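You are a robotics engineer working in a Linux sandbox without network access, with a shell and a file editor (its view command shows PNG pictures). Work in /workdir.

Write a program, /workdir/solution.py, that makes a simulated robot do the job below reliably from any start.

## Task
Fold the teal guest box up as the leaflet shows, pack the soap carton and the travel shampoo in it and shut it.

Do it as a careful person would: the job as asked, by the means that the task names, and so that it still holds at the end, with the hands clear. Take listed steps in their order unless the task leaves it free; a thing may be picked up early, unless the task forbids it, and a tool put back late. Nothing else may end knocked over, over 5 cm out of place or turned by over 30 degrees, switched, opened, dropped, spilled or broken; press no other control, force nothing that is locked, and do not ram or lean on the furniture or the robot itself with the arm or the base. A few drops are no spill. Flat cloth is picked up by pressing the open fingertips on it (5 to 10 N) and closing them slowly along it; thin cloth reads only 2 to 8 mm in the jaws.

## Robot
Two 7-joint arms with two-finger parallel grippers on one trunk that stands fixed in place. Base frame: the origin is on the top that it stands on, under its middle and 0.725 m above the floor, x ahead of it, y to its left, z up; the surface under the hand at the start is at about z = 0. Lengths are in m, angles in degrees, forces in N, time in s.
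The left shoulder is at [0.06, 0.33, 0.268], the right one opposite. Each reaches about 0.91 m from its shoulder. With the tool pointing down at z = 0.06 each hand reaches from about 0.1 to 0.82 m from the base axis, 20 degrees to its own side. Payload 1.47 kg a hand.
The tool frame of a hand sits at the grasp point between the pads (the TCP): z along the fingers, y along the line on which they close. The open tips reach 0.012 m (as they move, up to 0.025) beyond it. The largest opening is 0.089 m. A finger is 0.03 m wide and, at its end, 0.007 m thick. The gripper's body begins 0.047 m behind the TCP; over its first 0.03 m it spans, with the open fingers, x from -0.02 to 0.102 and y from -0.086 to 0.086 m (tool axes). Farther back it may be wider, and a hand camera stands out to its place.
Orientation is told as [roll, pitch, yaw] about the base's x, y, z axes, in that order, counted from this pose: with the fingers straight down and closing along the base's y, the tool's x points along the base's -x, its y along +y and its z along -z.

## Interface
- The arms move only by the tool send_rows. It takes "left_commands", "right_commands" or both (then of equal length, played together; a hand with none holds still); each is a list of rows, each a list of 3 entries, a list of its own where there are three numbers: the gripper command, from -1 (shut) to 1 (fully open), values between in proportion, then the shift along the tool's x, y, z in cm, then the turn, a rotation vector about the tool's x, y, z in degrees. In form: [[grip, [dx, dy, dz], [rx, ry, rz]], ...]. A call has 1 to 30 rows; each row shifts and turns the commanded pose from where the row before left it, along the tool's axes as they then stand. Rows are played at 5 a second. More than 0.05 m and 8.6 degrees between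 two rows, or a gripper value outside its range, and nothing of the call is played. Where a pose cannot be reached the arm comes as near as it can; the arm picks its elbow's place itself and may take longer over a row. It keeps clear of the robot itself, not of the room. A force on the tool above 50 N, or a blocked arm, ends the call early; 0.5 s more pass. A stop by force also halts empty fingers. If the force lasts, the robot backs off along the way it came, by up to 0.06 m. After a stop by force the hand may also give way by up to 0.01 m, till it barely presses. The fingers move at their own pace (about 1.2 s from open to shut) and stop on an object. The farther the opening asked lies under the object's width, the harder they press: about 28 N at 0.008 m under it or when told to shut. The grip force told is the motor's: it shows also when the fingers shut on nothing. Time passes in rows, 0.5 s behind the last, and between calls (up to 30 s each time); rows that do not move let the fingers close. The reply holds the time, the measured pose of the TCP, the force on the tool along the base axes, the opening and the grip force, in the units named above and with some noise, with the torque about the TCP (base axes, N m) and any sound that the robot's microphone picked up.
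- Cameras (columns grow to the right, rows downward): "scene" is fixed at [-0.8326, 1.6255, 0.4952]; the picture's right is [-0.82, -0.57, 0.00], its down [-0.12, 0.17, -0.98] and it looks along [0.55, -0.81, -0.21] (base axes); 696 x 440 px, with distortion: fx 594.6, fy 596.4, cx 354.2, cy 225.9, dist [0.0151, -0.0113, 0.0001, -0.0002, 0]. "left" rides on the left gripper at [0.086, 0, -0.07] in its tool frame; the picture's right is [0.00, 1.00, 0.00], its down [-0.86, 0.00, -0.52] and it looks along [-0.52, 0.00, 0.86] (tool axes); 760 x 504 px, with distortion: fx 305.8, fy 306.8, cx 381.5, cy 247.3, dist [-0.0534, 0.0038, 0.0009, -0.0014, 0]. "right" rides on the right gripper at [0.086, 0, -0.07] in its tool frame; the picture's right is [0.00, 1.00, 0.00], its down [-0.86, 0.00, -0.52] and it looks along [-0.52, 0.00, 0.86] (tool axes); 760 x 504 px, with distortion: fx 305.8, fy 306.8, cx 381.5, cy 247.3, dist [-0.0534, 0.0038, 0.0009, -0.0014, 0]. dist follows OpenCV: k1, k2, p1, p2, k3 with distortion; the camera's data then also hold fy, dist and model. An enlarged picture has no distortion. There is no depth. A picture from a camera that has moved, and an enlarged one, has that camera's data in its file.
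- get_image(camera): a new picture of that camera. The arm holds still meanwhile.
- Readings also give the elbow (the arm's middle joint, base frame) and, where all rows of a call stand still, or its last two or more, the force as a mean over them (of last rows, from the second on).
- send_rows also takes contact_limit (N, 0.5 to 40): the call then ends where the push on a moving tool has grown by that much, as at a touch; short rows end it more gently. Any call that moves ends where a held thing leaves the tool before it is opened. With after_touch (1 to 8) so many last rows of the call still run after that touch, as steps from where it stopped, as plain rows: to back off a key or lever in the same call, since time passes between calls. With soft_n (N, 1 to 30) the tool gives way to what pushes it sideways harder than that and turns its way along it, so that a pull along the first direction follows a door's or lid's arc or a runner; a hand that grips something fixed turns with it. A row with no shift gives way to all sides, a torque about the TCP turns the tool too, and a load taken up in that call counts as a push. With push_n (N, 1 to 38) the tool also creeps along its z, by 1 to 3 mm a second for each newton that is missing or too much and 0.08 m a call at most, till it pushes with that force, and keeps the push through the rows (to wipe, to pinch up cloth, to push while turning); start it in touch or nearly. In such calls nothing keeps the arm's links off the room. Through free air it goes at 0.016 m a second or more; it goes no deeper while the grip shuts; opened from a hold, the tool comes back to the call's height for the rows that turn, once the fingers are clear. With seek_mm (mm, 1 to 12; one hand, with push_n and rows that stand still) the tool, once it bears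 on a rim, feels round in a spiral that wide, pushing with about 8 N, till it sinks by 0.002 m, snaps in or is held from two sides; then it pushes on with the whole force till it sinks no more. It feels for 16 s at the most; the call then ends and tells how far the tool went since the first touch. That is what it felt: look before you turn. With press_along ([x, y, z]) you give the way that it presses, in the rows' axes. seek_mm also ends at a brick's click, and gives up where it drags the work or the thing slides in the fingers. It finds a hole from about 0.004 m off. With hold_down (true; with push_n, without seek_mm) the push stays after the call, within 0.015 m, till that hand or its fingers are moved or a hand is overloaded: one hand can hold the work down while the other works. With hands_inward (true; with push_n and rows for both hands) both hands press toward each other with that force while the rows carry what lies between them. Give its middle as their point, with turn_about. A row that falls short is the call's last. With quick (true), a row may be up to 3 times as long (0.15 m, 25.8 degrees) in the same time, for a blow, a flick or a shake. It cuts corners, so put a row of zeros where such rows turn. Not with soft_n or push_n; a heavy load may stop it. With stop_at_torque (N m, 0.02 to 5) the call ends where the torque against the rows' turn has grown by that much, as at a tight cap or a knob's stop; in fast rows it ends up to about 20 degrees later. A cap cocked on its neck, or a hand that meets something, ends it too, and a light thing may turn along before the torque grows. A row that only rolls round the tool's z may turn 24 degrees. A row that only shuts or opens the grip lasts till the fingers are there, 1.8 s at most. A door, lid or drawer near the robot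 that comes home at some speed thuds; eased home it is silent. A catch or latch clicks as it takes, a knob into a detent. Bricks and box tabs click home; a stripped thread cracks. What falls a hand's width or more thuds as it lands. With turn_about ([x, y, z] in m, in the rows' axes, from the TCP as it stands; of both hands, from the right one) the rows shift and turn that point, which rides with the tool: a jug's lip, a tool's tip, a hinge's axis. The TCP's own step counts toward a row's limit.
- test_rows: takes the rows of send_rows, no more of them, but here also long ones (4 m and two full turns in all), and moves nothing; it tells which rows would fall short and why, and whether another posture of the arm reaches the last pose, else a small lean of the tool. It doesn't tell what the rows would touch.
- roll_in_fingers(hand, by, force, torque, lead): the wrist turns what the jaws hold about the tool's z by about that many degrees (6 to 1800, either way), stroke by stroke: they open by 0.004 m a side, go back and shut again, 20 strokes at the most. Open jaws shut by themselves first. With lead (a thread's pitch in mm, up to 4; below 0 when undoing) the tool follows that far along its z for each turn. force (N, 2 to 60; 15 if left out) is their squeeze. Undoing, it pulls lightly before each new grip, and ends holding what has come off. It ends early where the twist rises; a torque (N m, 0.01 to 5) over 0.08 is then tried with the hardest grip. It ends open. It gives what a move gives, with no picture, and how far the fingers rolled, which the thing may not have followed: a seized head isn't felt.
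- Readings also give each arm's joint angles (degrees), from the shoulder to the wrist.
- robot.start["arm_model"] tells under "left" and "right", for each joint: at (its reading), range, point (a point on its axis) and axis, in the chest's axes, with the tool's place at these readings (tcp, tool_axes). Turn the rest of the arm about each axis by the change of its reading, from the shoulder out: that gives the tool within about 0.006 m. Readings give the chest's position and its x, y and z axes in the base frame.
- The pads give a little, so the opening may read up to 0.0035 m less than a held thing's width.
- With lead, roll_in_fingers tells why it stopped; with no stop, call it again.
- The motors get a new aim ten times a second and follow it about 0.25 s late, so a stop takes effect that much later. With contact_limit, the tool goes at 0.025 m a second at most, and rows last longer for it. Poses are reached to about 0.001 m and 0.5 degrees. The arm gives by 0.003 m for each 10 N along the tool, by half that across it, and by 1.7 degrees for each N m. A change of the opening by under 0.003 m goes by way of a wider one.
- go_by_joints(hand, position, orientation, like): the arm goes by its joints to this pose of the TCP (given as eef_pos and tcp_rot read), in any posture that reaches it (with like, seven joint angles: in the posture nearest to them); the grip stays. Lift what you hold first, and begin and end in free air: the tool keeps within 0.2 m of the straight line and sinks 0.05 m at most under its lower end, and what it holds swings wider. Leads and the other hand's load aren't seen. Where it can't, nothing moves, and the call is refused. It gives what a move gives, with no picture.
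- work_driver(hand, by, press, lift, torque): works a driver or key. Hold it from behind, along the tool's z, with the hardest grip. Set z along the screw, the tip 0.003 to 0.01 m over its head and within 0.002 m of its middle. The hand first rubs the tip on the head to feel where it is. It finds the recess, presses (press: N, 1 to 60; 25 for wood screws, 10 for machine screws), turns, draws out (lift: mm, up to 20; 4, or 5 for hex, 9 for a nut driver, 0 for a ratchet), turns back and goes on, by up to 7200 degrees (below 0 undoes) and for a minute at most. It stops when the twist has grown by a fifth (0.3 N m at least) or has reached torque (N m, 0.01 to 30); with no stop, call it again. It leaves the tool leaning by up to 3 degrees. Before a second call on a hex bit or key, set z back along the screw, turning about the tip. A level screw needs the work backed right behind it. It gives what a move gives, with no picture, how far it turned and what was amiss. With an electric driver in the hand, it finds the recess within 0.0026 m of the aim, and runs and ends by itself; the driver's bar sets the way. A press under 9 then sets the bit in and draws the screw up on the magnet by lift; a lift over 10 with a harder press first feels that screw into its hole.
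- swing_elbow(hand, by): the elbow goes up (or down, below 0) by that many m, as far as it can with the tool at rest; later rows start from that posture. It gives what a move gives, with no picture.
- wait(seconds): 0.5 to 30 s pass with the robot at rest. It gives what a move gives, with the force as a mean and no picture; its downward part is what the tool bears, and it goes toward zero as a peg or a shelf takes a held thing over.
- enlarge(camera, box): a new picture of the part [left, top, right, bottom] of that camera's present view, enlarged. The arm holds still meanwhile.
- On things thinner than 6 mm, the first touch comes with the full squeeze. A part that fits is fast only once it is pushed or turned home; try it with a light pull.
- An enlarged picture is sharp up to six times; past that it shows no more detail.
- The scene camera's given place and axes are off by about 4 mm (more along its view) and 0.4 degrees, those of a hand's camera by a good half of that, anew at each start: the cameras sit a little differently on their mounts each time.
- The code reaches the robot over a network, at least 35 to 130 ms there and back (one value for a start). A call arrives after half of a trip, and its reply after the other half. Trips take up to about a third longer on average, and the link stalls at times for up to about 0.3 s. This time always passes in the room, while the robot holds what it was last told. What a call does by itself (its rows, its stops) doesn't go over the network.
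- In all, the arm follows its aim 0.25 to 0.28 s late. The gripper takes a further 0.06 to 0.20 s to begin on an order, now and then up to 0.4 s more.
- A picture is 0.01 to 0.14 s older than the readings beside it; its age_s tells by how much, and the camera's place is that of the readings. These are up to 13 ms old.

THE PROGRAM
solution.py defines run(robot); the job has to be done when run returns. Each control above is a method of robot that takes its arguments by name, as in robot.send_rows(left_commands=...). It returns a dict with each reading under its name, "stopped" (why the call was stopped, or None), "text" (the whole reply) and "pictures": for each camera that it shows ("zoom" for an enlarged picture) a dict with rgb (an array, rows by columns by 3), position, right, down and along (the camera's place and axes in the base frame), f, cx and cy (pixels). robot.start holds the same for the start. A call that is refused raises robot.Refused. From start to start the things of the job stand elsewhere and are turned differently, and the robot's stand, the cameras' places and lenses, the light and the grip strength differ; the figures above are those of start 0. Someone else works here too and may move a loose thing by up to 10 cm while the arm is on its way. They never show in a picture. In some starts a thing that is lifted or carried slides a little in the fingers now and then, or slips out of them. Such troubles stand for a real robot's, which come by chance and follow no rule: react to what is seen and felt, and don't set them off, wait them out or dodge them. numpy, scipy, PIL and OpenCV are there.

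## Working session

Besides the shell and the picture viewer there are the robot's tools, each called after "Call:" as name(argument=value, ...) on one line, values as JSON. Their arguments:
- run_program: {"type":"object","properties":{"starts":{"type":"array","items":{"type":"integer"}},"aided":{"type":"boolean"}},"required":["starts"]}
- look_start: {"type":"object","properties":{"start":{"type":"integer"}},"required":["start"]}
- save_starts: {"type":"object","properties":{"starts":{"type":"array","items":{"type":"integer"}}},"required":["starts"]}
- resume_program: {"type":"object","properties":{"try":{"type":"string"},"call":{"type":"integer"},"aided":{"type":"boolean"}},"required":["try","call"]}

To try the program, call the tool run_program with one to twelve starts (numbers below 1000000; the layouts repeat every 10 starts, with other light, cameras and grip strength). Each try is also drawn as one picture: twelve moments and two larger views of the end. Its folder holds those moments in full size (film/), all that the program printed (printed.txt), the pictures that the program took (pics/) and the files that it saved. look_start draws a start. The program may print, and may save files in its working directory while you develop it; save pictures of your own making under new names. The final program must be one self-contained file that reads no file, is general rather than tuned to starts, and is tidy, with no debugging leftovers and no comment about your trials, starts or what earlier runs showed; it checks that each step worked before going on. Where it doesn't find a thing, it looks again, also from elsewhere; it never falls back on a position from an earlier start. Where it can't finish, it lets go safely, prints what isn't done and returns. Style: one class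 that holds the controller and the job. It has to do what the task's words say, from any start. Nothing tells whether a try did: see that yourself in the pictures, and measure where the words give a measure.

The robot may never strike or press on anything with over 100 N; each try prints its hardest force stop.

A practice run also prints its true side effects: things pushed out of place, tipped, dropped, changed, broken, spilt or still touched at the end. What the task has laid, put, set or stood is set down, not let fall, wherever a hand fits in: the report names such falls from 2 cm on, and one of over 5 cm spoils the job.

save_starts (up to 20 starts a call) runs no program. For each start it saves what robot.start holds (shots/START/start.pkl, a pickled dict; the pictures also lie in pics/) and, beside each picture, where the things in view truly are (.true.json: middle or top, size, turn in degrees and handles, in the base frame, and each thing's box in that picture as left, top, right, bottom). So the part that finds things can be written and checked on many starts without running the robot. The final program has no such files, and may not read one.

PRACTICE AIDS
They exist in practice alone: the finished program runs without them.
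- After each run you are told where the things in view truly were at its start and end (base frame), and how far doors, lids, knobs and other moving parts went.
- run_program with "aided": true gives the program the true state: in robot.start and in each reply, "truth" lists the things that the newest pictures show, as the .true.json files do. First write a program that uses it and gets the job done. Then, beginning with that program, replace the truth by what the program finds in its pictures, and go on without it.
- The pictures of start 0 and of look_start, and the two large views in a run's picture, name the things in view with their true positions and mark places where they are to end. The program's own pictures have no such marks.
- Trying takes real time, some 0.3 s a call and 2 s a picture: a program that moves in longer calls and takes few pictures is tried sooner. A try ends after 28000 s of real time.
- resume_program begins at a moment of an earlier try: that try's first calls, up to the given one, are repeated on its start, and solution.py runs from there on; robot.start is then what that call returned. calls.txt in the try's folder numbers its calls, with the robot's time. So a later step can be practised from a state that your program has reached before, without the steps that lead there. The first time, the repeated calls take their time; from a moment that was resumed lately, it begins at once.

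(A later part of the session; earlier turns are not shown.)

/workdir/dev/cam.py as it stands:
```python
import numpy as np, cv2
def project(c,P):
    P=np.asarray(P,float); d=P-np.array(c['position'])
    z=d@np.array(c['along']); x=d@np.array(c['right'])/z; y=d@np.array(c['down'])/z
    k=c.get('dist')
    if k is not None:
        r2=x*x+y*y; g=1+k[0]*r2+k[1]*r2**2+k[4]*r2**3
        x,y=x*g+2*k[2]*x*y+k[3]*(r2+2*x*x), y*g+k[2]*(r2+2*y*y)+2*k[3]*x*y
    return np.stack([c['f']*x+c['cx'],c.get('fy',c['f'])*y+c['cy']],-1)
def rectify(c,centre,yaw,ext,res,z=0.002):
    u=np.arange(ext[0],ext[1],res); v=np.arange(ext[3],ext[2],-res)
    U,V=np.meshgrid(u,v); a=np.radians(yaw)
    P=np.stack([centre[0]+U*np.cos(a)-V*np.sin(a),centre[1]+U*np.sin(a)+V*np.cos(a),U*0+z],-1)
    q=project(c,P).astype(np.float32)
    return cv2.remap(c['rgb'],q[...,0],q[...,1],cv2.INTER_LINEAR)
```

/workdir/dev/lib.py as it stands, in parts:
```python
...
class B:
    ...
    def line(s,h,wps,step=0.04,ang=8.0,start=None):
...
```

Call:
run_program(starts=[0,4,6,9], aided=true)

```text
start 0: the program ran to its end; ended at 35 s after 10 calls; force stops 1, the hardest at 50 N; side effects: none; picture: runs/015_start0/film.png
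truly, at the start (base frame, m): teal guest box middle [0.079, 0.174, 0.001], turned -95.0 degrees; soap carton middle [0.087, 0.579, 0.012], turned -83.0 degrees; teal guest box inside top [0.083, 0.173, 0.002], turned -95.0 degrees; travel shampoo middle [0.196, -0.111, 0.011], turned 179.0 degrees; leaflet middle [0.484, 0.3, 0.133], turned -74.0 degrees; teal guest box tuck flap middle [0.335, 0.153, 0.001], turned to -0.0 degrees (shut 90.0, open 0.0); teal guest box right lid wing middle [0.246, 0.056, 0.001], turned to 0.0 degrees (shut 90.0, open 0.0); teal guest box lid middle [0.252, 0.16, 0.001], turned to -0.0 degrees (shut 90.0, open 0.0); teal guest box left lid wing middle [0.262, 0.264, 0.001], turned to 0.0 degrees (shut 90.0, open 0.0); teal guest box right back ear middle [0.155, 0.053, 0.001], turned to 0.0 degrees (shut 90.0, open 0.0); teal guest box back wall middle [0.166, 0.167, 0.001], turned to -0.0 degrees (shut 90.0, open 0.0); teal guest box left back ear middle [0.173, 0.281, 0.001], turned to 0.0 degrees (shut 90.0, open 0.0)
truly, at the end (base frame, m): teal guest box middle [0.079, 0.113, 0.001], turned -97.0 degrees; soap carton middle [0.087, 0.579, 0.012], turned -83.0 degrees; teal guest box inside top [0.083, 0.113, 0.002], turned -97.0 degrees; travel shampoo middle [0.196, -0.111, 0.011], turned 179.0 degrees; teal guest box lid middle [0.251, 0.092, 0.001], turned to 0.0 degrees (shut 90.0, open 0.0); teal guest box tuck flap middle [0.334, 0.081, 0.001], turned to 0.7 degrees (shut 90.0, open 0.0); teal guest box back wall middle [0.166, 0.102, 0.001], turned to -0.1 degrees (shut 90.0, open 0.0); teal guest box right lid wing middle [0.24, -0.012, 0.001], turned to 1.1 degrees (shut 90.0, open 0.0); teal guest box left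 lid wing middle [0.266, 0.195, 0.001], turned to 0.4 degrees (shut 90.0, open 0.0); teal guest box right back ear middle [0.15, -0.011, 0.001], turned to 0.4 degrees (shut 90.0, open 0.0); teal guest box left back ear middle [0.178, 0.216, 0.001], turned to 0.3 degrees (shut 90.0, open 0.0); teal guest box right outer wall middle [0.064, -0.006, 0.001], turned to 0.0 degrees (shut 90.0, open 0.0); teal guest box left outer wall middle [0.094, 0.232, 0.001], turned to -0.0 degrees (shut 90.0, open 0.0); teal guest box right wall top middle [0.06, -0.037, 0.001], turned to 0.0 degrees (shut 90.0, open 0.0); teal guest box left wall top middle [0.098, 0.263, 0.001], turned to 0.0 degrees (shut 90.0, open 0.0); teal guest box right inner wall middle [0.056, -0.067, 0.001], turned to 0.0 degrees (shut 90.0, open 0.0)
truly, parts that move: teal guest box tuck flap turns from 90 (shut) to 0 (open) degrees: -0 at the start, -0 to 0.7 on the way, 0.7 at the end; teal guest box right lid wing turns from 90 (shut) to 0 (open) degrees: 0 at the start, 0 to 1.1 on the way, 1.1 at the end; teal guest box lid turns from 90 (shut) to 0 (open) degrees: -0 at the start, -0 to -0 on the way, 0 at the end; teal guest box left lid wing turns from 90 (shut) to 0 (open) degrees: 0 at the start, 0 to 0.4 on the way, 0.4 at the end; teal guest box right back ear turns from 90 (shut) to 0 (open) degrees: 0 at the start, 0 to 0.4 on the way, 0.4 at the end; teal guest box back wall turns from 90 (shut) to 0 (open) degrees: -0 at the start, -0.1 to -0 on the way, -0.1 at the end; teal guest box left back ear turns from 90 (shut) to 0 (open) degrees: 0 at the start, 0 to 0.3 on the way, 0.3 at the end; teal guest box left inner wall turns from 90 (shut) to 0 (open) degrees: 0 at the start, 0 to 0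 on the way, 0 at the end
box [0.079 0.174 0.   ] -95.0 00:19:19
[2 8s/8r] over r p=[ 0.3218 -0.1405  0.2525] e=[0. 0. 0.] rpy=[-0.3, -0.8, 0.2] F=[0.4, -0.9, 0.2] w=0.0 stopped in row 8 (right hand): the arm was blocked (upper arm on something outside); the commanded pose is now the measured one
[6 30s/39r] touch r p=[0.253  0.171  0.0266] e=[0. 0. 0.] rpy=[0.0, -0.1, 87.8] F=[-0.4, -1.5, 0.4] w=0.0 stopped in row 10 (right hand): the force on the tool changed by as much as was asked; the commanded pose now lies on the row's line, as far along as the tool got
[7 31s/42r] push r p=[0.2528 0.1726 0.026 ] e=[0. 0. 0.] rpy=[-0.2, -0.1, 88.3] F=[0.9, -7.7, 21.3] w=0.0 
clock: 31.1
left_eef_pos: [0.2503, 0.4191, 0.2794]
left_tcp_rot: [0.0, 0.0, 0.0]
left_ft_force: [-0.6, 0.9, 0.5]
left_mean force: [0.24, -0.26, 0.08]
left_ft_torque: [-0.01, -0.03, 0.01]
left_gripper_width: 0.0887
left_gripper_force: 0.1
left_joint angles: [-67.2, -64.1, 24.9, 149.0, 22.3, 92.6, 125.3]
left_elbow: [-0.0139, 0.0974, 0.4425]
right_eef_pos: [0.2528, 0.1726, 0.026]
right_tcp_rot: [-0.2, -0.1, 88.3]
right_ft_force: [0.9, -7.7, 21.3]
right_mean force: [0.17, -6.72, 16.12]
right_ft_torque: [-0.21, 0.0, -0.04]
right_gripper_width: 0.0
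right_gripper_force: 21.8
right_joint angles: [8.4, 72.3, 78.5, 106.8, -76.1, 74.3, -156.9]
right_elbow: [0.333, -0.2357, 0.3476]
right joints allow a turn about the tool's z of: [360.0, -20.0]
chest position: [-0.0001, -0.0001, 0.2681]
chest axes: [[1.0, 0.0, 0.0002], [0.0, 1.0, 0.0001], [-0.0002, -0.0001, 1.0]]
hardest press of base, trunk or arm so far: 140 N
stops so far: 1
[8 33s/49r] drag r p=[0.2527 0.087  0.0266] e=[0. 0. 0.] rpy=[-0.5, -0.9, 88.6] F=[-0.1, -1.7, 3.4] w=0.0 stopped in row 8 (right hand): the force on the tool passed its limit at 50 N (the readings are from after the stop); the commanded pose is now the measured one
[9 35s/52r] up r p=[0.2502 0.0868 0.1265] e=[-2.5 -0.2 -0.1] rpy=[-0.6, -1.1, 88.5] F=[-0.9, -0.5, 0.5] w=0.0 
   <10> : box=[0.079, 0.113, 0.001] yaw=-97.0 tilt=0 RLWg=1 TF=1
moved [ 0.    -0.061  0.   ] 00:20:13

start 4: the program ran to its end; ended at 15 s after 7 calls; force stops 0; side effects: none; picture: runs/015_start4/film.png
truly, at the start (base frame, m): teal guest box middle [0.18, 0.03, 0.001], turned 27.0 degrees; soap carton middle [0.208, 0.438, 0.012], turned -126.0 degrees; teal guest box inside top [0.178, 0.033, 0.002], turned 27.0 degrees; teal guest box right front ear middle [0.32, 0.004, 0.001], turned to -0.0 degrees (shut 90.0, open 0.0); teal guest box right inner wall middle [0.342, 0.111, 0.001], turned to 0.0 degrees (shut 90.0, open 0.0); teal guest box right wall top middle [0.315, 0.098, 0.001], turned to 0.0 degrees (shut 90.0, open 0.0); teal guest box right outer wall middle [0.287, 0.084, 0.001], turned to -0.0 degrees (shut 90.0, open 0.0); teal guest box front wall middle [0.219, -0.048, 0.001], turned to 0.0 degrees (shut 90.0, open 0.0); teal guest box right back ear middle [0.243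, 0.158, 0.001], turned to 0.0 degrees (shut 90.0, open 0.0); leaflet middle [0.454, 0.299, 0.133], turned -80.0 degrees; teal guest box left front ear middle [0.116, -0.098, 0.001], turned to -0.0 degrees (shut 90.0, open 0.0); teal guest box back wall middle [0.14, 0.108, 0.001], turned to -0.0 degrees (shut 90.0, open 0.0)
truly, at the end (base frame, m): teal guest box middle [0.183, -0.03, 0.001], turned 22.0 degrees; soap carton middle [0.208, 0.438, 0.012], turned -126.0 degrees; teal guest box inside top [0.181, -0.026, 0.002], turned 22.0 degrees; travel shampoo middle [0.084, -0.207, 0.011], turned 169.0 degrees; teal guest box front wall middle [0.215, -0.111, 0.001], turned to 0.1 degrees (shut 90.0, open 0.0); teal guest box right front ear middle [0.321, -0.066, 0.001], turned to 0.4 degrees (shut 90.0, open 0.0); teal guest box right outer wall middle [0.294, 0.015, 0.001], turned to 0.0 degrees (shut 90.0, open 0.0); teal guest box right wall top middle [0.323, 0.027, 0.001], turned to -0.0 degrees (shut 90.0, open 0.0); teal guest box right inner wall middle [0.351, 0.039, 0.001], turned to 0.0 degrees (shut 90.0, open 0.0); teal guest box back wall middle [0.149, 0.051, 0.001], turned to -0.1 degrees (shut 90.0, open 0.0); teal guest box left front ear middle [0.109, -0.153, 0.001], turned to 0.6 degrees (shut 90.0, open 0.0); teal guest box right back ear middle [0.256, 0.093, 0.001], turned to 0.0 degrees (shut 90.0, open 0.0); teal guest box left outer wall middle [0.071, -0.075, 0.001], turned to 0.2 degrees (shut 90.0, open 0.0); teal guest box left wall top middle [0.042, -0.087, 0.001], turned to -0.1 degrees (shut 90.0, open 0.0); teal guest box left back ear middle [0.044, 0.006, 0.001], turned to 0.1 degrees (shut 90.0, open 0.0); teal guest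 box left inner wall middle [0.014, -0.099, 0.001], turned to -0.1 degrees (shut 90.0, open 0.0)
truly, parts that move: teal guest box right front ear turns from 90 (shut) to 0 (open) degrees: -0 at the start, -0 to 0.4 on the way, 0.4 at the end; teal guest box right inner wall turns from 90 (shut) to 0 (open) degrees: 0 at the start, 0 to 0 on the way, 0 at the end; teal guest box right wall top turns from 90 (shut) to 0 (open) degrees: 0 at the start, 0 to 0 on the way, -0 at the end; teal guest box right outer wall turns from 90 (shut) to 0 (open) degrees: -0 at the start, -0 to -0 on the way, 0 at the end; teal guest box front wall turns from 90 (shut) to 0 (open) degrees: 0 at the start, 0 to 0.1 on the way, 0.1 at the end; teal guest box right back ear turns from 90 (shut) to 0 (open) degrees: 0 at the start, 0 to 0 on the way, 0 at the end; teal guest box left front ear turns from 90 (shut) to 0 (open) degrees: -0 at the start, -0 to 0.6 on the way, 0.6 at the end; teal guest box back wall turns from 90 (shut) to 0 (open) degrees: -0 at the start, -0.2 to -0 on the way, -0.1 at the end
box [0.18 0.03 0.  ] 27.0 00:19:19
[2 8s/9r] over r p=[0.2487 0.03   0.0374] e=[ 1.6 -0.5 -2.6] rpy=[-0.1, 0.1, 90.1] F=[0.1, 0.7, 0.1] w=0.0 
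[3 10s/13r] touch r p=[0.247  0.0306 0.0264] e=[0. 0. 0.] rpy=[-0.1, 0.0, 90.0] F=[0.0, -0.7, 0.6] w=0.0 stopped in row 5 (right hand): the force on the tool changed by as much as was asked; the commanded pose now lies on the row's line, as far along as the tool got
[4 11s/16r] push r p=[0.2469 0.0311 0.0259] e=[0. 0. 0.] rpy=[-0.2, 0.1, 90.0] F=[-0.7, -7.9, 22.3] w=0.0 
clock: 11.4
left_eef_pos: [0.2514, 0.4222, 0.2823]
left_tcp_rot: [0.0, 0.0, 0.0]
left_ft_force: [-0.2, -0.6, -0.1]
left_mean force: [0.12, -0.01, 0.34]
left_ft_torque: [0.0, -0.01, -0.02]
left_gripper_width: 0.0886
left_gripper_force: 0.0
left_joint angles: [-62.9, -61.5, 22.4, 148.6, 19.6, 91.0, 128.6]
left_elbow: [-0.0325, 0.11, 0.4505]
right_eef_pos: [0.2469, 0.0311, 0.0259]
right_tcp_rot: [-0.2, 0.1, 90.0]
right_ft_force: [-0.7, -7.9, 22.3]
right_mean force: [-1.0, -7.33, 18.16]
right_ft_torque: [-0.16, 0.0, 0.0]
right_gripper_width: 0.0
right_gripper_force: 21.6
right_joint angles: [164.9, -47.4, -103.8, 136.8, -65.1, 52.3, -162.4]
right_elbow: [0.2894, -0.34, 0.4564]
right joints allow a turn about the tool's z of: [340.0, -10.0]
chest position: [-0.0001, -0.0001, 0.2682]
chest axes: [[1.0, 0.0, 0.0002], [0.0, 1.0, 0.0], [-0.0002, 0.0, 1.0]]
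[5 14s/24r] drag r p=[ 0.2487 -0.0627  0.0264] e=[0. 0. 0.] rpy=[-0.4, -0.8, 90.2] F=[-0.4, 6.6, 18.7] w=0.0 
[6 15s/26r] up r p=[ 0.2465 -0.0684  0.1187] e=[-2.2 -5.7 -7.7] rpy=[-0.3, -0.4, 90.1] F=[-0.3, -0.3, 0.4] w=0.0 
   <7> : box=[0.183, -0.03, 0.001] yaw=22.0 tilt=0 LFE=1
moved [ 0.003 -0.06   0.   ] 00:19:47

start 6: the program ran to its end; ended at 16 s after 7 calls; force stops 1, the hardest at 50 N; side effects: none; picture: runs/015_start6/film.png
truly, at the start (base frame, m): teal guest box middle [0.191, -0.068, 0.001], turned 137.0 degrees; soap carton middle [0.174, 0.212, 0.012], turned 38.0 degrees; teal guest box inside top [0.188, -0.071, 0.002], turned 137.0 degrees; travel shampoo middle [0.064, -0.527, 0.011], turned 125.0 degrees; leaflet middle [0.515, -0.14, 0.133], turned -94.0 degrees; teal guest box left front ear middle [0.333, -0.082, 0.001], turned to -0.0 degrees (shut 90.0, open 0.0); teal guest box front wall middle [0.25, -0.004, 0.001], turned to 0.0 degrees (shut 90.0, open 0.0); teal guest box left inner wall middle [0.325, -0.192, 0.001], turned to 0.0 degrees (shut 90.0, open 0.0); teal guest box left wall top middle [0.302, -0.171, 0.001], turned to 0.0 degrees (shut 90.0, open 0.0); teal guest box left outer wall middle [0.279, -0.15, 0.001], turned to -0.0 degrees (shut 90.0, open 0.0); teal guest box left back ear middle [0.216, -0.209, 0.001], turned to 0.0 degrees (shut 90.0, open 0.0)
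truly, at the end (base frame, m): teal guest box middle [0.192, -0.01, 0.001], turned 140.0 degrees; soap carton middle [0.174, 0.212, 0.012], turned 38.0 degrees; teal guest box inside top [0.19, -0.013, 0.002], turned 140.0 degrees; travel shampoo middle [0.064, -0.527, 0.011], turned 125.0 degrees; teal guest box front wall middle [0.248, 0.057, 0.001], turned to 0.1 degrees (shut 90.0, open 0.0); teal guest box left front ear middle [0.335, -0.018, 0.001], turned to 0.7 degrees (shut 90.0, open 0.0); teal guest box left outer wall middle [0.284, -0.087, 0.001], turned to 0.2 degrees (shut 90.0, open 0.0); teal guest box right front ear middle [0.16, 0.129, 0.001], turned to 0.6 degrees (shut 90.0, open 0.0); teal guest box left wall top middle [0.308, -0.108, 0.001], turned to 0.0 degrees (shut 90.0, open 0.0); teal guest box back wall middle [0.136, -0.077, 0.001], turned to -0.2 degrees (shut 90.0, open 0.0); teal guest box right outer wall middle [0.1, 0.067, 0.001], turned to 0.1 degrees (shut 90.0, open 0.0); teal guest box left back ear middle [0.224, -0.149, 0.001], turned to 0.0 degrees (shut 90.0, open 0.0); teal guest box left inner wall middle [0.331, -0.127, 0.001], turned to -0.0 degrees (shut 90.0, open 0.0); teal guest box right wall top middle [0.076, 0.087, 0.001], turned to -0.1 degrees (shut 90.0, open 0.0); teal guest box right back ear middle [0.049, -0.002, 0.001], turned to 0.2 degrees (shut 90.0, open 0.0); teal guest box right inner wall middle [0.053, 0.107, 0.001], turned to -0.1 degrees (shut 90.0, open 0.0)
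truly, parts that move: teal guest box left front ear turns from 90 (shut) to 0 (open) degrees: -0 at the start, -0 to 0.7 on the way, 0.7 at the end; teal guest box front wall turns from 90 (shut) to 0 (open) degrees: 0 at the start, 0 to 0.1 on the way, 0.1 at the end; teal guest box left inner wall turns from 90 (shut) to 0 (open) degrees: 0 at the start, 0 to 0 on the way, -0 at the end; teal guest box left wall top turns from 90 (shut) to 0 (open) degrees: 0 at the start, 0 to 0 on the way, 0 at the end; teal guest box left outer wall turns from 90 (shut) to 0 (open) degrees: -0 at the start, -0 to 0.2 on the way, 0.2 at the end; teal guest box left back ear turns from 90 (shut) to 0 (open) degrees: 0 at the start, 0 to 0 on the way, 0 at the end; teal guest box left lid wing turns from 90 (shut) to 0 (open) degrees: 0 at the start, 0 to 0 on the way, 0 at the end; teal guest box tuck flap turns from 90 (shut) to 0 (open) degrees: -0 at the start, -0 to -0 on the way, -0 at the end
box [ 0.191 -0.068  0.   ] 137.0 00:19:19
[2 8s/9r] over l p=[ 0.241  -0.0729  0.0381] e=[ 0.3  0.4 -1.9] rpy=[0.1, 0.1, -90.0] F=[-1.5, -0.1, 0.7] w=0.0 
[3 10s/13r] touch l p=[ 0.241  -0.0741  0.0263] e=[0. 0. 0.] rpy=[0.1, 0.0, -89.9] F=[-0.2, -0.6, 1.0] w=0.0 stopped in row 5 (left hand): the force on the tool changed by as much as was asked; the commanded pose now lies on the row's line, as far along as the tool got
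[4 12s/16r] push l p=[ 0.241  -0.0742  0.026 ] e=[0. 0. 0.] rpy=[0.3, -0.1, -89.9] F=[0.0, 6.5, 19.2] w=0.0 
clock: 11.5
left_eef_pos: [0.241, -0.0742, 0.026]
left_tcp_rot: [0.3, -0.1, -89.9]
left_ft_force: [0.0, 6.5, 19.2]
left_mean force: [-0.15, 6.22, 17.31]
left_ft_torque: [0.15, 0.01, 0.02]
left_gripper_width: 0.0
left_gripper_force: 22.1
left_joint angles: [173.6, -52.7, -105.5, 129.2, -66.6, 56.8, -159.4]
left_elbow: [0.3052, 0.3032, 0.4349]
right_eef_pos: [0.2497, -0.4216, 0.281]
right_tcp_rot: [0.0, 0.0, 0.0]
right_ft_force: [1.1, -0.7, -0.1]
right_mean force: [0.0, 0.02, 0.39]
right_ft_torque: [0.0, -0.03, -0.01]
right_gripper_width: 0.0889
right_gripper_force: 0.0
right_joint angles: [-67.3, -63.6, 24.5, 148.7, 21.9, 92.5, 125.2]
right_elbow: [-0.0119, -0.1016, 0.4412]
left joints allow a turn about the tool's z of: [20.0, -330.0]
chest position: [0.0001, -0.0, 0.2683]
chest axes: [[1.0, 0.0, 0.0002], [0.0, 1.0, 0.0], [-0.0002, 0.0, 1.0]]
[5 14s/24r] drag l p=[0.2424 0.0168 0.0267] e=[0. 0. 0.] rpy=[0.7, -1.3, -90.1] F=[-0.1, 0.6, 2.2] w=0.0 stopped in row 8 (left hand): the force on the tool passed its limit at 50 N (the readings are from after the stop); the commanded pose is now the measured one
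[6 15s/27r] up l p=[0.2413 0.0154 0.1259] e=[-1.1 -1.4 -0.8] rpy=[0.7, -1.4, -90.0] F=[-0.6, 0.1, 0.3] w=0.0 
   <7> : box=[0.192, -0.01, 0.001] yaw=140.0 tilt=0 LFE=1 RFE=1
moved [0.001 0.058 0.   ] 00:19:48

start 9: the program ran to its end; ended at 14 s after 7 calls; force stops 0; side effects: none; picture: runs/015_start9/film.png
truly, at the start (base frame, m): teal guest box middle [0.213, 0.253, 0.001], turned 62.0 degrees; soap carton middle [0.031, -0.117, 0.012], turned -87.0 degrees; teal guest box inside top [0.21, 0.255, 0.002], turned 62.0 degrees; travel shampoo middle [0.007, 0.611, 0.011], turned 127.0 degrees; teal guest box front wall middle [0.29, 0.212, 0.001], turned to 0.0 degrees (shut 90.0, open 0.0); teal guest box left front ear middle [0.235, 0.112, 0.001], turned to -0.0 degrees (shut 90.0, open 0.0); teal guest box right front ear middle [0.343, 0.313, 0.001], turned to -0.0 degrees (shut 90.0, open 0.0); teal guest box left outer wall middle [0.157, 0.148, 0.001], turned to -0.0 degrees (shut 90.0, open 0.0); teal guest box right lid wing middle [0.107, 0.428, 0.001], turned to 0.0 degrees (shut 90.0, open 0.0); teal guest box left wall top middle [0.142, 0.12, 0.001], turned to 0.0 degrees (shut 90.0, open 0.0); teal guest box right outer wall middle [0.27, 0.359, 0.001], turned to -0.0 degrees (shut 90.0, open 0.0); teal guest box right back ear middle [0.191, 0.395, 0.001], turned to 0.0 degrees (shut 90.0, open 0.0); teal guest box left inner wall middle [0.127, 0.093, 0.001], turned to 0.0 degrees (shut 90.0, open 0.0); teal guest box right inner wall middle [0.299, 0.414, 0.001], turned to 0.0 degrees (shut 90.0, open 0.0); teal guest box right wall top middle [0.285, 0.387, 0.001], turned to 0.0 degrees (shut 90.0, open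 0.0); teal guest box back wall middle [0.136, 0.295, 0.001], turned to -0.0 degrees (shut 90.0, open 0.0)
truly, at the end (base frame, m): teal guest box middle [0.213, 0.253, 0.001], turned 62.0 degrees; soap carton middle [0.031, -0.117, 0.012], turned -87.0 degrees; teal guest box inside top [0.21, 0.255, 0.002], turned 62.0 degrees; travel shampoo middle [0.007, 0.611, 0.011], turned 127.0 degrees; teal guest box left front ear middle [0.235, 0.112, 0.001], turned to -0.0 degrees (shut 90.0, open 0.0); teal guest box left outer wall middle [0.157, 0.148, 0.001], turned to -0.0 degrees (shut 90.0, open 0.0); teal guest box left wall top middle [0.142, 0.12, 0.001], turned to 0.0 degrees (shut 90.0, open 0.0); teal guest box front wall middle [0.29, 0.212, 0.001], turned to 0.0 degrees (shut 90.0, open 0.0); teal guest box left inner wall middle [0.127, 0.093, 0.001], turned to 0.0 degrees (shut 90.0, open 0.0); teal guest box left back ear middle [0.084, 0.193, 0.001], turned to 0.0 degrees (shut 90.0, open 0.0); teal guest box right wall top middle [0.285, 0.387, 0.001], turned to 0.0 degrees (shut 90.0, open 0.0); teal guest box right inner wall middle [0.299, 0.414, 0.001], turned to 0.0 degrees (shut 90.0, open 0.0); teal guest box right outer wall middle [0.27, 0.359, 0.001], turned to -0.0 degrees (shut 90.0, open 0.0); teal guest box right back ear middle [0.191, 0.395, 0.001], turned to 0.0 degrees (shut 90.0, open 0.0); teal guest box back wall middle [0.136, 0.295, 0.001], turned to -0.0 degrees (shut 90.0, open 0.0); teal guest box right front ear middle [0.343, 0.313, 0.001], turned to -0.0 degrees (shut 90.0, open 0.0)
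truly, parts that move: teal guest box front wall turns from 90 (shut) to 0 (open) degrees: 0 at the start, 0 to 0 on the way, 0 at the end; teal guest box left front ear turns from 90 (shut) to 0 (open) degrees: -0 at the start, -0 to -0 on the way, -0 at the end; teal guest box right front ear turns from 90 (shut) to 0 (open) degrees: -0 at the start, -0 to -0 on the way, -0 at the end; teal guest box left outer wall turns from 90 (shut) to 0 (open) degrees: -0 at the start, -0 to -0 on the way, -0 at the end; teal guest box right lid wing turns from 90 (shut) to 0 (open) degrees: 0 at the start, 0 to 0 on the way, 0 at the end; teal guest box left wall top turns from 90 (shut) to 0 (open) degrees: 0 at the start, 0 to 0 on the way, 0 at the end; teal guest box right outer wall turns from 90 (shut) to 0 (open) degrees: -0 at the start, -0 to -0 on the way, -0 at the end; teal guest box right back ear turns from 90 (shut) to 0 (open) degrees: 0 at the start, 0 to 0 on the way, 0 at the end
box [0.213 0.253 0.   ] 62.0 00:19:19
[2 7s/9r] over r p=[0.2428 0.2093 0.2032] e=[  3.3 -29.6 163.2] rpy=[0.0, -0.2, 83.9] F=[-0.9, -0.1, 0.1] w=0.0 
[3 9s/12r] touch r p=[0.2427 0.2091 0.181 ] e=[  3.2 -29.8 161. ] rpy=[0.1, -0.1, 83.9] F=[-0.9, -0.3, 0.0] w=0.0 
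[4 10s/13r] push r p=[0.2429 0.2087 0.1568] e=[0. 0. 0.] rpy=[0.1, -0.1, 83.9] F=[0.3, -0.9, -0.1] w=0.0 
clock: 10.3
left_eef_pos: [0.2508, 0.4193, 0.2796]
left_tcp_rot: [0.0, 0.0, 0.0]
left_ft_force: [-0.6, 0.6, 0.1]
left_mean force: [0.12, 0.15, 0.17]
left_ft_torque: [0.01, 0.0, 0.04]
left_gripper_width: 0.0891
left_gripper_force: 0.2
left_joint angles: [-56.1, -60.2, 19.1, 149.6, 16.5, 89.2, 133.5]
left_elbow: [-0.053, 0.1268, 0.4573]
right_eef_pos: [0.2429, 0.2087, 0.1568]
right_tcp_rot: [0.1, -0.1, 83.9]
right_ft_force: [0.3, -0.9, -0.1]
right_mean force: [0.05, 0.07, 0.35]
right_ft_torque: [0.01, 0.04, -0.04]
right_gripper_width: 0.0
right_gripper_force: 23.0
right_joint angles: [27.7, 33.8, 53.7, 97.9, -29.9, 63.8, -173.5]
right_elbow: [0.2073, -0.2036, 0.4957]
right joints allow a turn about the tool's z of: [80.0, -10.0]
chest position: [-0.0001, -0.0001, 0.268]
chest axes: [[1.0, 0.0, 0.0], [0.0, 1.0, 0.0], [0.0, 0.0, 1.0]]
[5 12s/16r] drag r p=[0.2421 0.1098 0.1096] e=[0. 0. 0.] rpy=[0.0, -0.3, 83.9] F=[0.2, -0.4, 1.1] w=0.0 
[6 14s/18r] up r p=[0.2436 0.1101 0.2102] e=[1.5 0.3 0.6] rpy=[0.0, -0.4, 83.9] F=[0.4, -0.4, -0.1] w=0.0 
   <7> : box=[0.213, 0.253, 0.001] yaw=62.0 tilt=0
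moved [0. 0. 0.] 00:19:40
```

View /workdir/runs/015_start0/film.png

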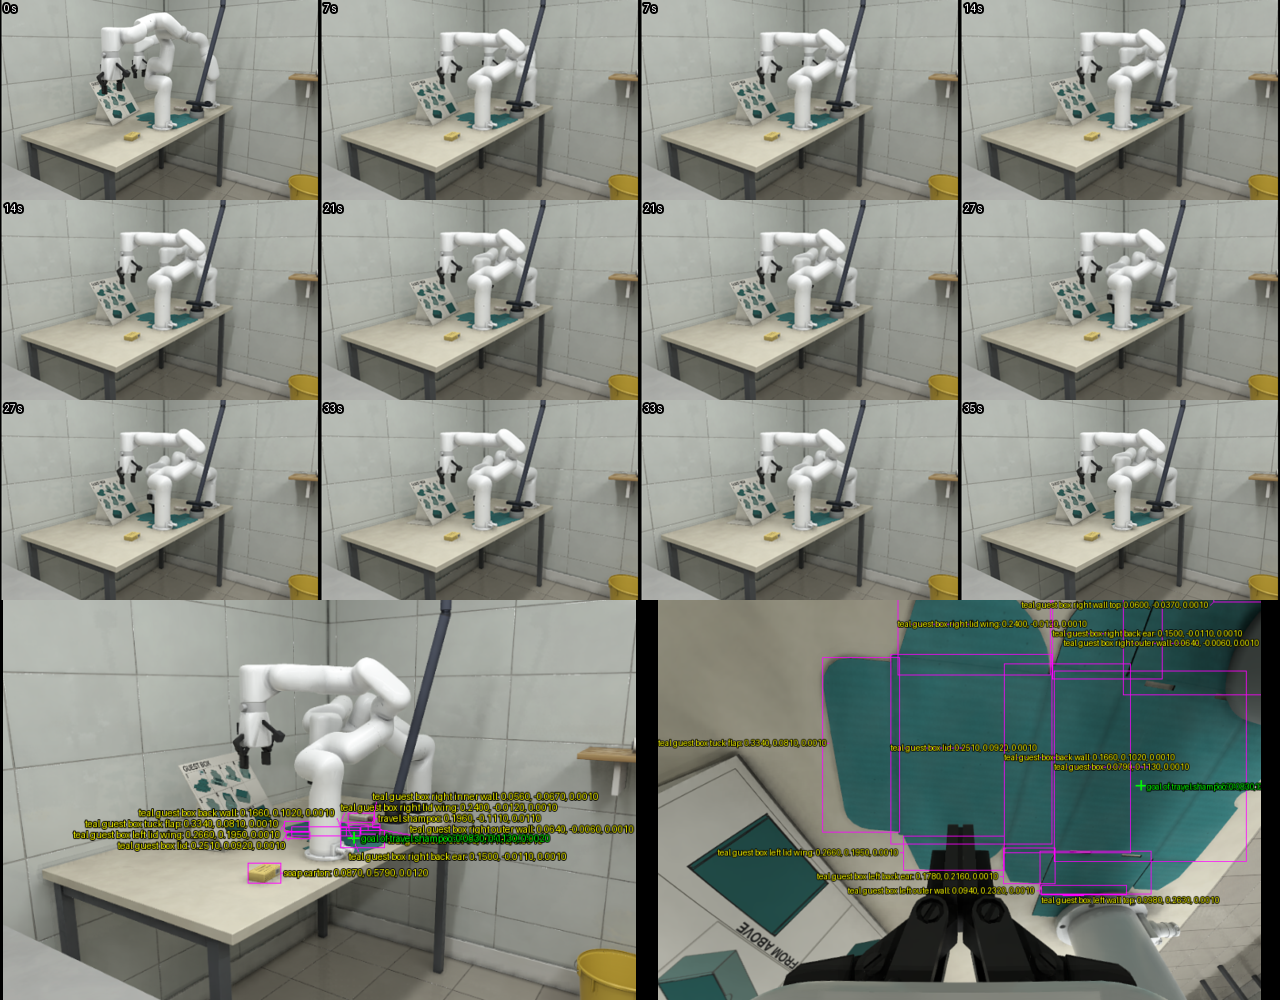

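```bash
cd /workdir; python3 - <<'E'
import pickle,numpy as np
np.set_printoptions(precision=4,suppress=True,linewidth=200)
d=pickle.load(open('shots/0/start.pkl','rb'))
print(d.keys())
for h in('left','right'):
    m=d['arm_model'][h]; print(h,m if not isinstance(m,dict) else {k:v for k,v in m.items() if k!='joints'})
    if isinstance(m,dict) and 'joints' in m:
        for j in m['joints']: print('  ',j)
for s in range(10):
    d=pickle.load(open(f'shots/{s}/start.pkl','rb'))
    print(s,d['left_eef_pos'],d['left_tcp_rot'],d['left_joint angles'],'|',d['right_eef_pos'],d['right_tcp_rot'],d['right_joint angles'], np.array(d['pictures']['scene']['position']))
E
cat runs/015_start0/calls.txt
```

```text
dict_keys(['stopped', 'text', 'clock', 'left_eef_pos', 'left_tcp_rot', 'left_ft_force', 'left_ft_torque', 'left_gripper_width', 'left_gripper_force', 'left_joint angles', 'left_elbow', 'right_eef_pos', 'right_tcp_rot', 'right_ft_force', 'right_ft_torque', 'right_gripper_width', 'right_gripper_force', 'right_joint angles', 'right_elbow', 'chest position', 'chest axes', 'pictures', 'arm_model'])
left {'at': [-86.8, -15.05, -1.79, 122.76, -0.49, 72.27, 91.62], 'range': [[-175.0, 175.0], [-116.0, 118.0], [-175.0, 175.0], [-3.0, 181.0], [-175.0, 175.0], [-95.0, 178.0], [-175.0, 175.0]], 'point': [[0.06, 0.33, 0.0], [0.06, 0.33, 0.0], [0.0558, 0.254, 0.283], [0.0569, 0.3047, 0.2966], [0.0662, 0.6544, 0.2662], [0.0662, 0.6544, 0.2662], [0.0683, 0.7304, 0.1692]], 'axis': [[0.0, 0.0, -1.0], [-0.9984, 0.0558, 0.0], [0.0145, 0.2592, -0.9657], [-0.9996, 0.0257, -0.0081], [-0.027, -0.9522, 0.3044], [-0.9996, 0.0283, 0.0], [0.0, -0.0001, 1.0]], 'slides': [False, False, False, False, False, False, False], 'tcp': [0.0684, 0.7304, 0.0194], 'tool_axes': [[-1.0, 0.0001, 0.0], [0.0001, 1.0, 0.0001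], [0.0, 0.0001, -1.0]]}
right {'at': [40.06, 15.52, 4.54, 91.64, -1.27, 72.89, -135.19], 'range': [[-175.0, 175.0], [-116.0, 118.0], [-175.0, 175.0], [-3.0, 181.0], [-175.0, 175.0], [-95.0, 178.0], [-175.0, 175.0]], 'point': [[0.06, -0.33, 0.0], [0.06, -0.33, 0.0], [0.12, -0.2795, 0.2823], [0.1559, -0.2439, 0.2683], [0.4055, 0.0017, 0.2416], [0.4055, 0.0017, 0.2416], [0.4595, 0.0552, 0.1446]], 'axis': [[0.0, 0.0, 1.0], [-0.6436, 0.7653, 0.0], [0.2048, 0.1723, 0.9635], [-0.7, 0.7138, 0.0212], [0.678, 0.6736, -0.2943], [-0.7048, 0.7094, 0.0], [0.0, 0.0, -1.0]], 'slides': [False, False, False, False, False, False, False], 'tcp': [0.4595, 0.0552, -0.0052], 'tool_axes': [[-1.0, 0.0, 0.0], [0.0, 1.0, 0.0], [0.0, 0.0, -1.0]]}
0 [0.0684, 0.7306, 0.2872] [0.0, 0.0, 0.0] [-86.8, -15.0, -1.8, 122.8, -0.5, 72.3, 91.6] | [0.4595, 0.0552, 0.2628] [0.0, 0.0, 0.0] [40.1, 15.5, 4.5, 91.6, -1.3, 72.9, -135.2] [-0.8326  1.6255  0.4952]
1 [0.0684, 0.7304, 0.341] [0.0, 0.0, 0.0] [-86.8, -15.2, -1.7, 114.1, -0.5, 81.0, 91.6] | [0.4564, 0.0767, 0.2725] [0.0, 0.0, 0.0] [41.9, 18.2, 4.6, 86.4, -1.5, 75.5, -133.3] [ 0.6852 -0.8234  0.4745]
2 [0.0687, 0.7305, 0.3361] [0.0, 0.0, 0.0] [-86.8, -15.2, -1.7, 115.0, -0.5, 80.3, 91.6] | [0.4558, 0.0806, 0.2344] [0.0, 0.0, -0.1] [42.5, 19.3, 4.2, 91.0, -1.5, 69.7, -132.9] [ 1.0614 -0.4621  1.4147]
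3 [0.4551, -0.0839, 0.3007] [0.0, 0.0, 0.0] [42.0, 19.2, 5.5, 80.4, -1.8, 80.5, -132.5] | [0.0681, -0.7302, 0.3409] [0.0, 0.0, 0.0] [-79.4, -15.3, -8.0, 114.1, -2.1, 81.1, 93.1] [-0.1111 -0.0239  0.7797]
4 [0.1205, 0.7258, 0.3172] [0.0, 0.0, 0.0] [-79.4, -15.3, -1.7, 118.1, -0.4, 77.2, 99.1] | [0.4593, -0.0571, 0.2415] [0.0, 0.0, 0.0] [28.9, 2.2, 5.5, 112.2, -0.2, 65.7, -145.5] [-0.0374 -0.3621  0.9974]
5 [0.3902, -0.032, 0.3094] [0.0, 0.0, 0.0] [43.4, 2.0, 4.3, 101.2, -0.2, 76.8, -132.3] | [0.068, -0.7304, 0.342] [0.0, 0.0, 0.0] [-86.7, -15.1, -1.8, 113.9, -0.5, 81.2, 91.6] [ 0.6588 -1.1953  0.9338]
6 [0.4619, -0.0266, 0.329] [0.0, 0.0, 0.0] [31.6, 12.1, 11.5, 85.6, -2.4, 82.5, -136.8] | [0.0683, -0.7302, 0.3342] [0.0, 0.0, 0.0] [-85.4, -15.2, -3.0, 115.3, -0.8, 79.9, 91.9] [-0.0916  0.2999  0.9538]
7 [0.3437, 0.1877, 0.341] [0.0, 0.0, 0.0] [52.8, -33.6, -18.8, 126.9, -10.3, 85.4, -142.2] | [0.364, -0.1449, 0.3347] [0.0, 0.0, -0.1] [60.4, -26.3, -22.7, 122.4, -9.9, 82.2, -138.8] [ 0.571  -0.4942  0.8032]
8 [0.3877, -0.055, 0.2781] [0.0, 0.0, 0.0] [44.9, 5.4, 5.0, 102.3, -0.5, 72.3, -130.0] | [0.0683, -0.7304, 0.3386] [0.0, 0.0, 0.0] [-87.4, -15.2, -1.2, 114.5, -0.3, 80.7, 91.5] [-0.2592  0.271   0.9279]
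9 [0.1864, 0.7101, 0.252] [0.0, 0.0, 0.0] [-72.6, -14.1, 0.9, 127.7, 0.2, 66.4, 108.2] | [0.4538, 0.0904, 0.2373] [0.0, 0.0, 0.0] [43.0, 20.4, 4.7, 88.9, -1.7, 70.7, -132.0] [0.2896 0.0888 1.0745]
1 3.2 s send_rows
2 7.5 s send_rows
3 14.0 s send_rows
4 20.6 s send_rows
5 27.2 s send_rows
6 29.7 s send_rows
7 31.1 s send_rows
8 33.4 s send_rows
9 34.6 s send_rows
10 34.6 s get_image
```

```bash
cd /workdir; python3 -c "
from PIL import Image,ImageDraw
W=Image.new('RGB',(500*4,316*3))
for i in range(10):
    im=Image.open(f'shots/{i}/pics/000_scene.png').resize((500,316)); ImageDraw.Draw(im).text((5,5),str(i),fill=(255,0,0)); W.paste(im,((i%4)*500,(i//4)*316))
W.save('/tmp/l.png')
"
```

```text
(no output)
```

View /tmp/l.png

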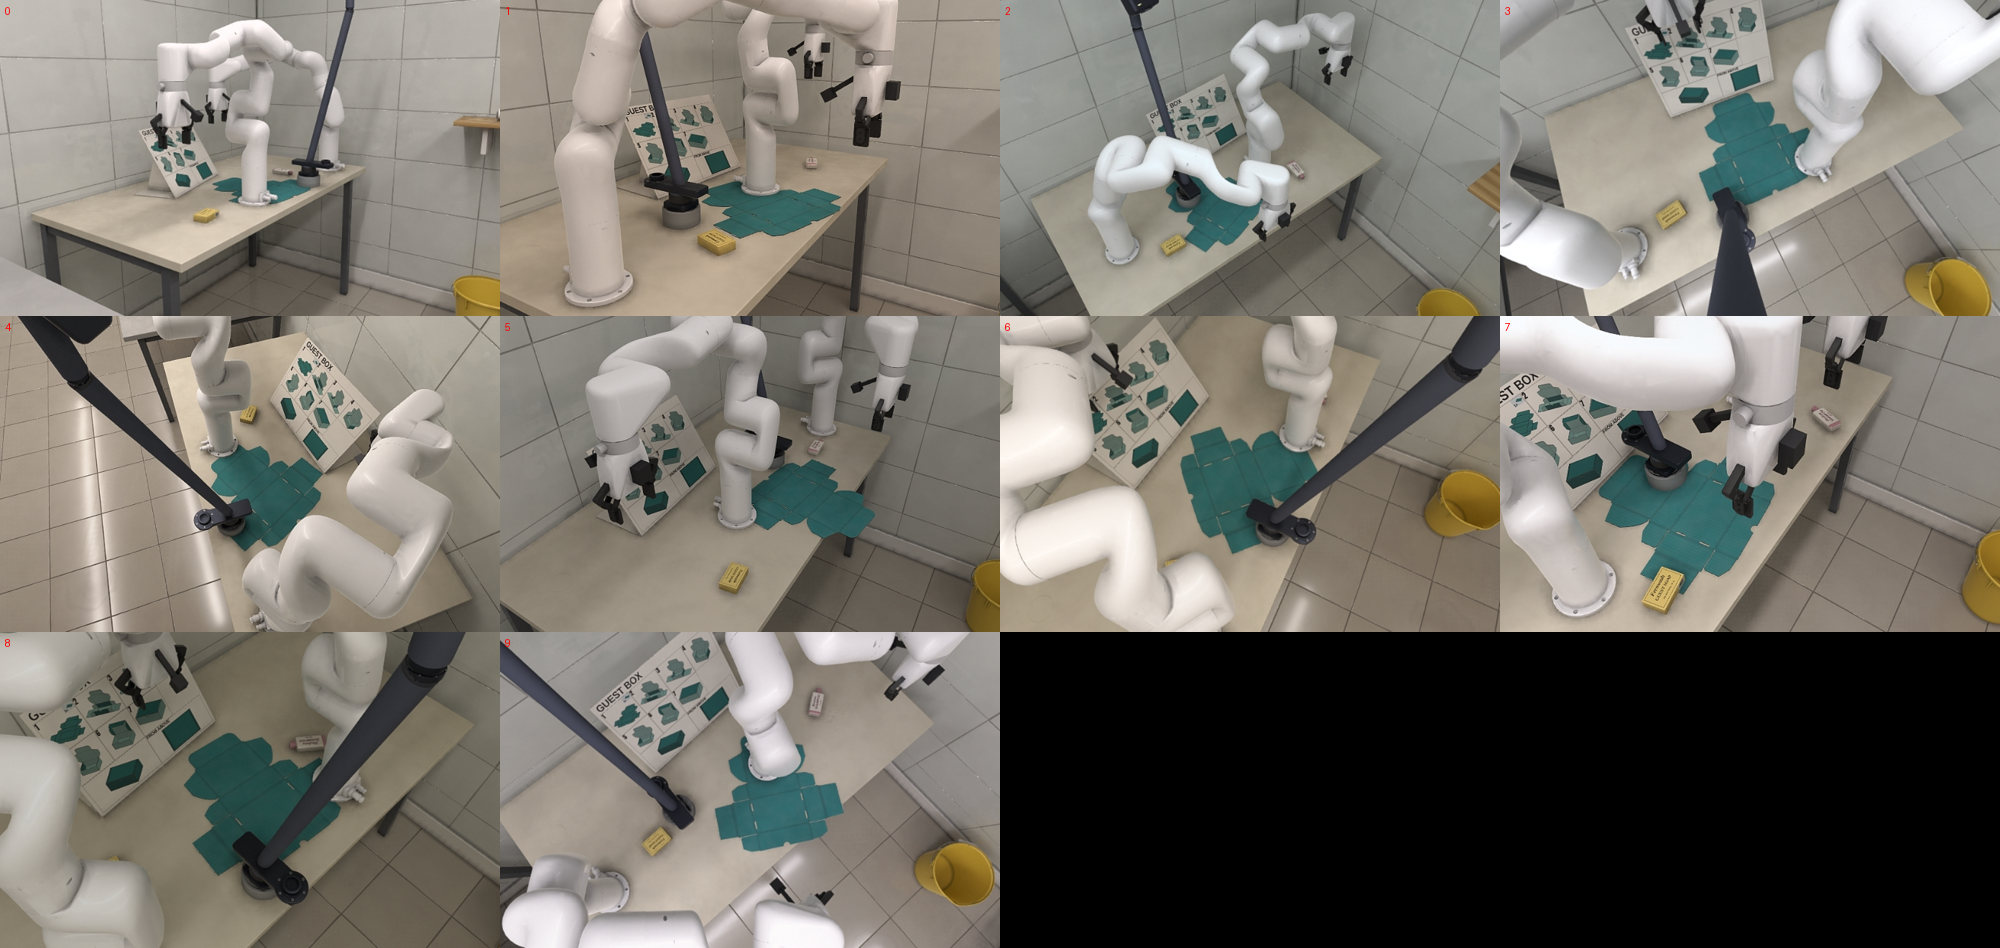

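```bash
cd /workdir; cat > dev/kin.py <<'E'
import pickle,numpy as np
from scipy.spatial.transform import Rotation as Rot
np.set_printoptions(precision=3,suppress=True,linewidth=200)
D=pickle.load(open('/workdir/shots/0/start.pkl','rb'))
DOWN=np.diag([-1.0,1.0,-1.0])
def rpy2R(rpy): return Rot.from_euler('xyz',rpy,degrees=True).as_matrix()@DOWN
def rod(a,t):
    K=np.array([[0,-a[2],a[1]],[a[2],0,-a[0]],[-a[1],a[0],0]]); return np.eye(3)+np.sin(t)*K+(1-np.cos(t))*K@K
def fk(h,q,D=D):
    m=D['arm_model'][h]; R=np.eye(3); t=np.array(D['chest position']); pts=[]; axs=[]
    for i in range(7):
        a=np.array(m['axis'][i]); a=a/np.linalg.norm(a); p=np.array(m['point'][i])
        pts.append(R@p+t); axs.append(R@a)
        Q=rod(a,np.radians(q[i]-m['at'][i])); t=t+R@(p-Q@p); R=R@Q
    return R@np.array(m['tcp'])+t, R@np.array(m['tool_axes']).T, np.array(pts), np.array(axs)
def step(h,q,p,R,n=30,W=np.ones(7)):
    q=np.array(q,float)
    for _ in range(n):
        p0,R0,pts,axs=fk(h,q); e=np.r_[p-p0,Rot.from_matrix(R@R0.T).as_rotvec()]
        if np.abs(e).max()<1e-5: break
        J=np.vstack([np.cross(axs,p0-pts).T,axs.T])*W
        q+=np.degrees(W*(J.T@np.linalg.solve(J@J.T+1e-6*np.eye(6),e)))
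    return q
def follow(h,q,p,R,n=40):
    p0,R0=fk(h,q)[:2]; rv=Rot.from_matrix(R0.T@R).as_rotvec()
    for i in range(1,n+1): q=step(h,q,p0+(p-p0)*i/n,R0@Rot.from_rotvec(rv*i/n).as_matrix())
    return q
if __name__=='__main__':
    q=follow('left',D['left_joint angles'],np.array([0.25,0.42,0.28]),DOWN); print(q,fk('left',q)[2][3],'seen [-67.2, -64.1, 24.9, 149.0, 22.3, 92.6, 125.3]')
    q=follow('right',D['right_joint angles'],np.array([0.3218,-0.1405,0.2525]),DOWN); print(q,fk('right',q)[2],fk('right',q)[3][3])
    print(fk('right',[8.4, 72.3, 78.5, 106.8, -76.1, 74.3, -156.9])[::2])
E
python3 dev/kin.py
python3 - <<'E'
import pickle,numpy as np,sys
sys.path.insert(0,'/workdir/dev')
from cam import rectify
from PIL import Image
import cv2
ims=[]
for s in (0,5):
    d=pickle.load(open(f'/workdir/shots/{s}/start.pkl','rb')); c=d['pictures']['scene']
    im=rectify(c,(0,0),0,(-0.5,0.8,-0.8,0.8),0.002,0.0).copy()
    for y in np.arange(-0.8,0.8,0.1): cv2.line(im,(0,int((0.8-y)/0.002)),(650,int((0.8-y)/0.002)),(255,0,0) if abs(abs(y)-0.5)<0.01 else (255,255,0),1)
    ims.append(im)
Image.fromarray(np.hstack(ims)).save('/tmp/l.png')
E
```

```text
[-68.015 -64.212  25.135 148.843  22.514  92.826 124.699] [-0.01   0.096  0.438] seen [-67.2, -64.1, 24.9, 149.0, 22.3, 92.6, 125.3]
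[  36.171  -29.879   -0.223  140.65    -0.117   69.229 -143.98 ] [[ 0.06  -0.33   0.268]
 [ 0.06  -0.33   0.268]
 [-0.058 -0.416  0.522]
 [-0.021 -0.39   0.548]
 [ 0.26  -0.185  0.499]
 [ 0.26  -0.185  0.499]
 [ 0.322 -0.141  0.402]] [-0.588  0.809  0.002]
(array([0.252, 0.173, 0.026]), array([[ 0.06 , -0.33 ,  0.268],
       [ 0.06 , -0.33 ,  0.268],
       [ 0.336, -0.289,  0.357],
       [ 0.332, -0.238,  0.347],
       [ 0.279,  0.101,  0.273],
       [ 0.279,  0.101,  0.273],
       [ 0.252,  0.172,  0.176]]))
```

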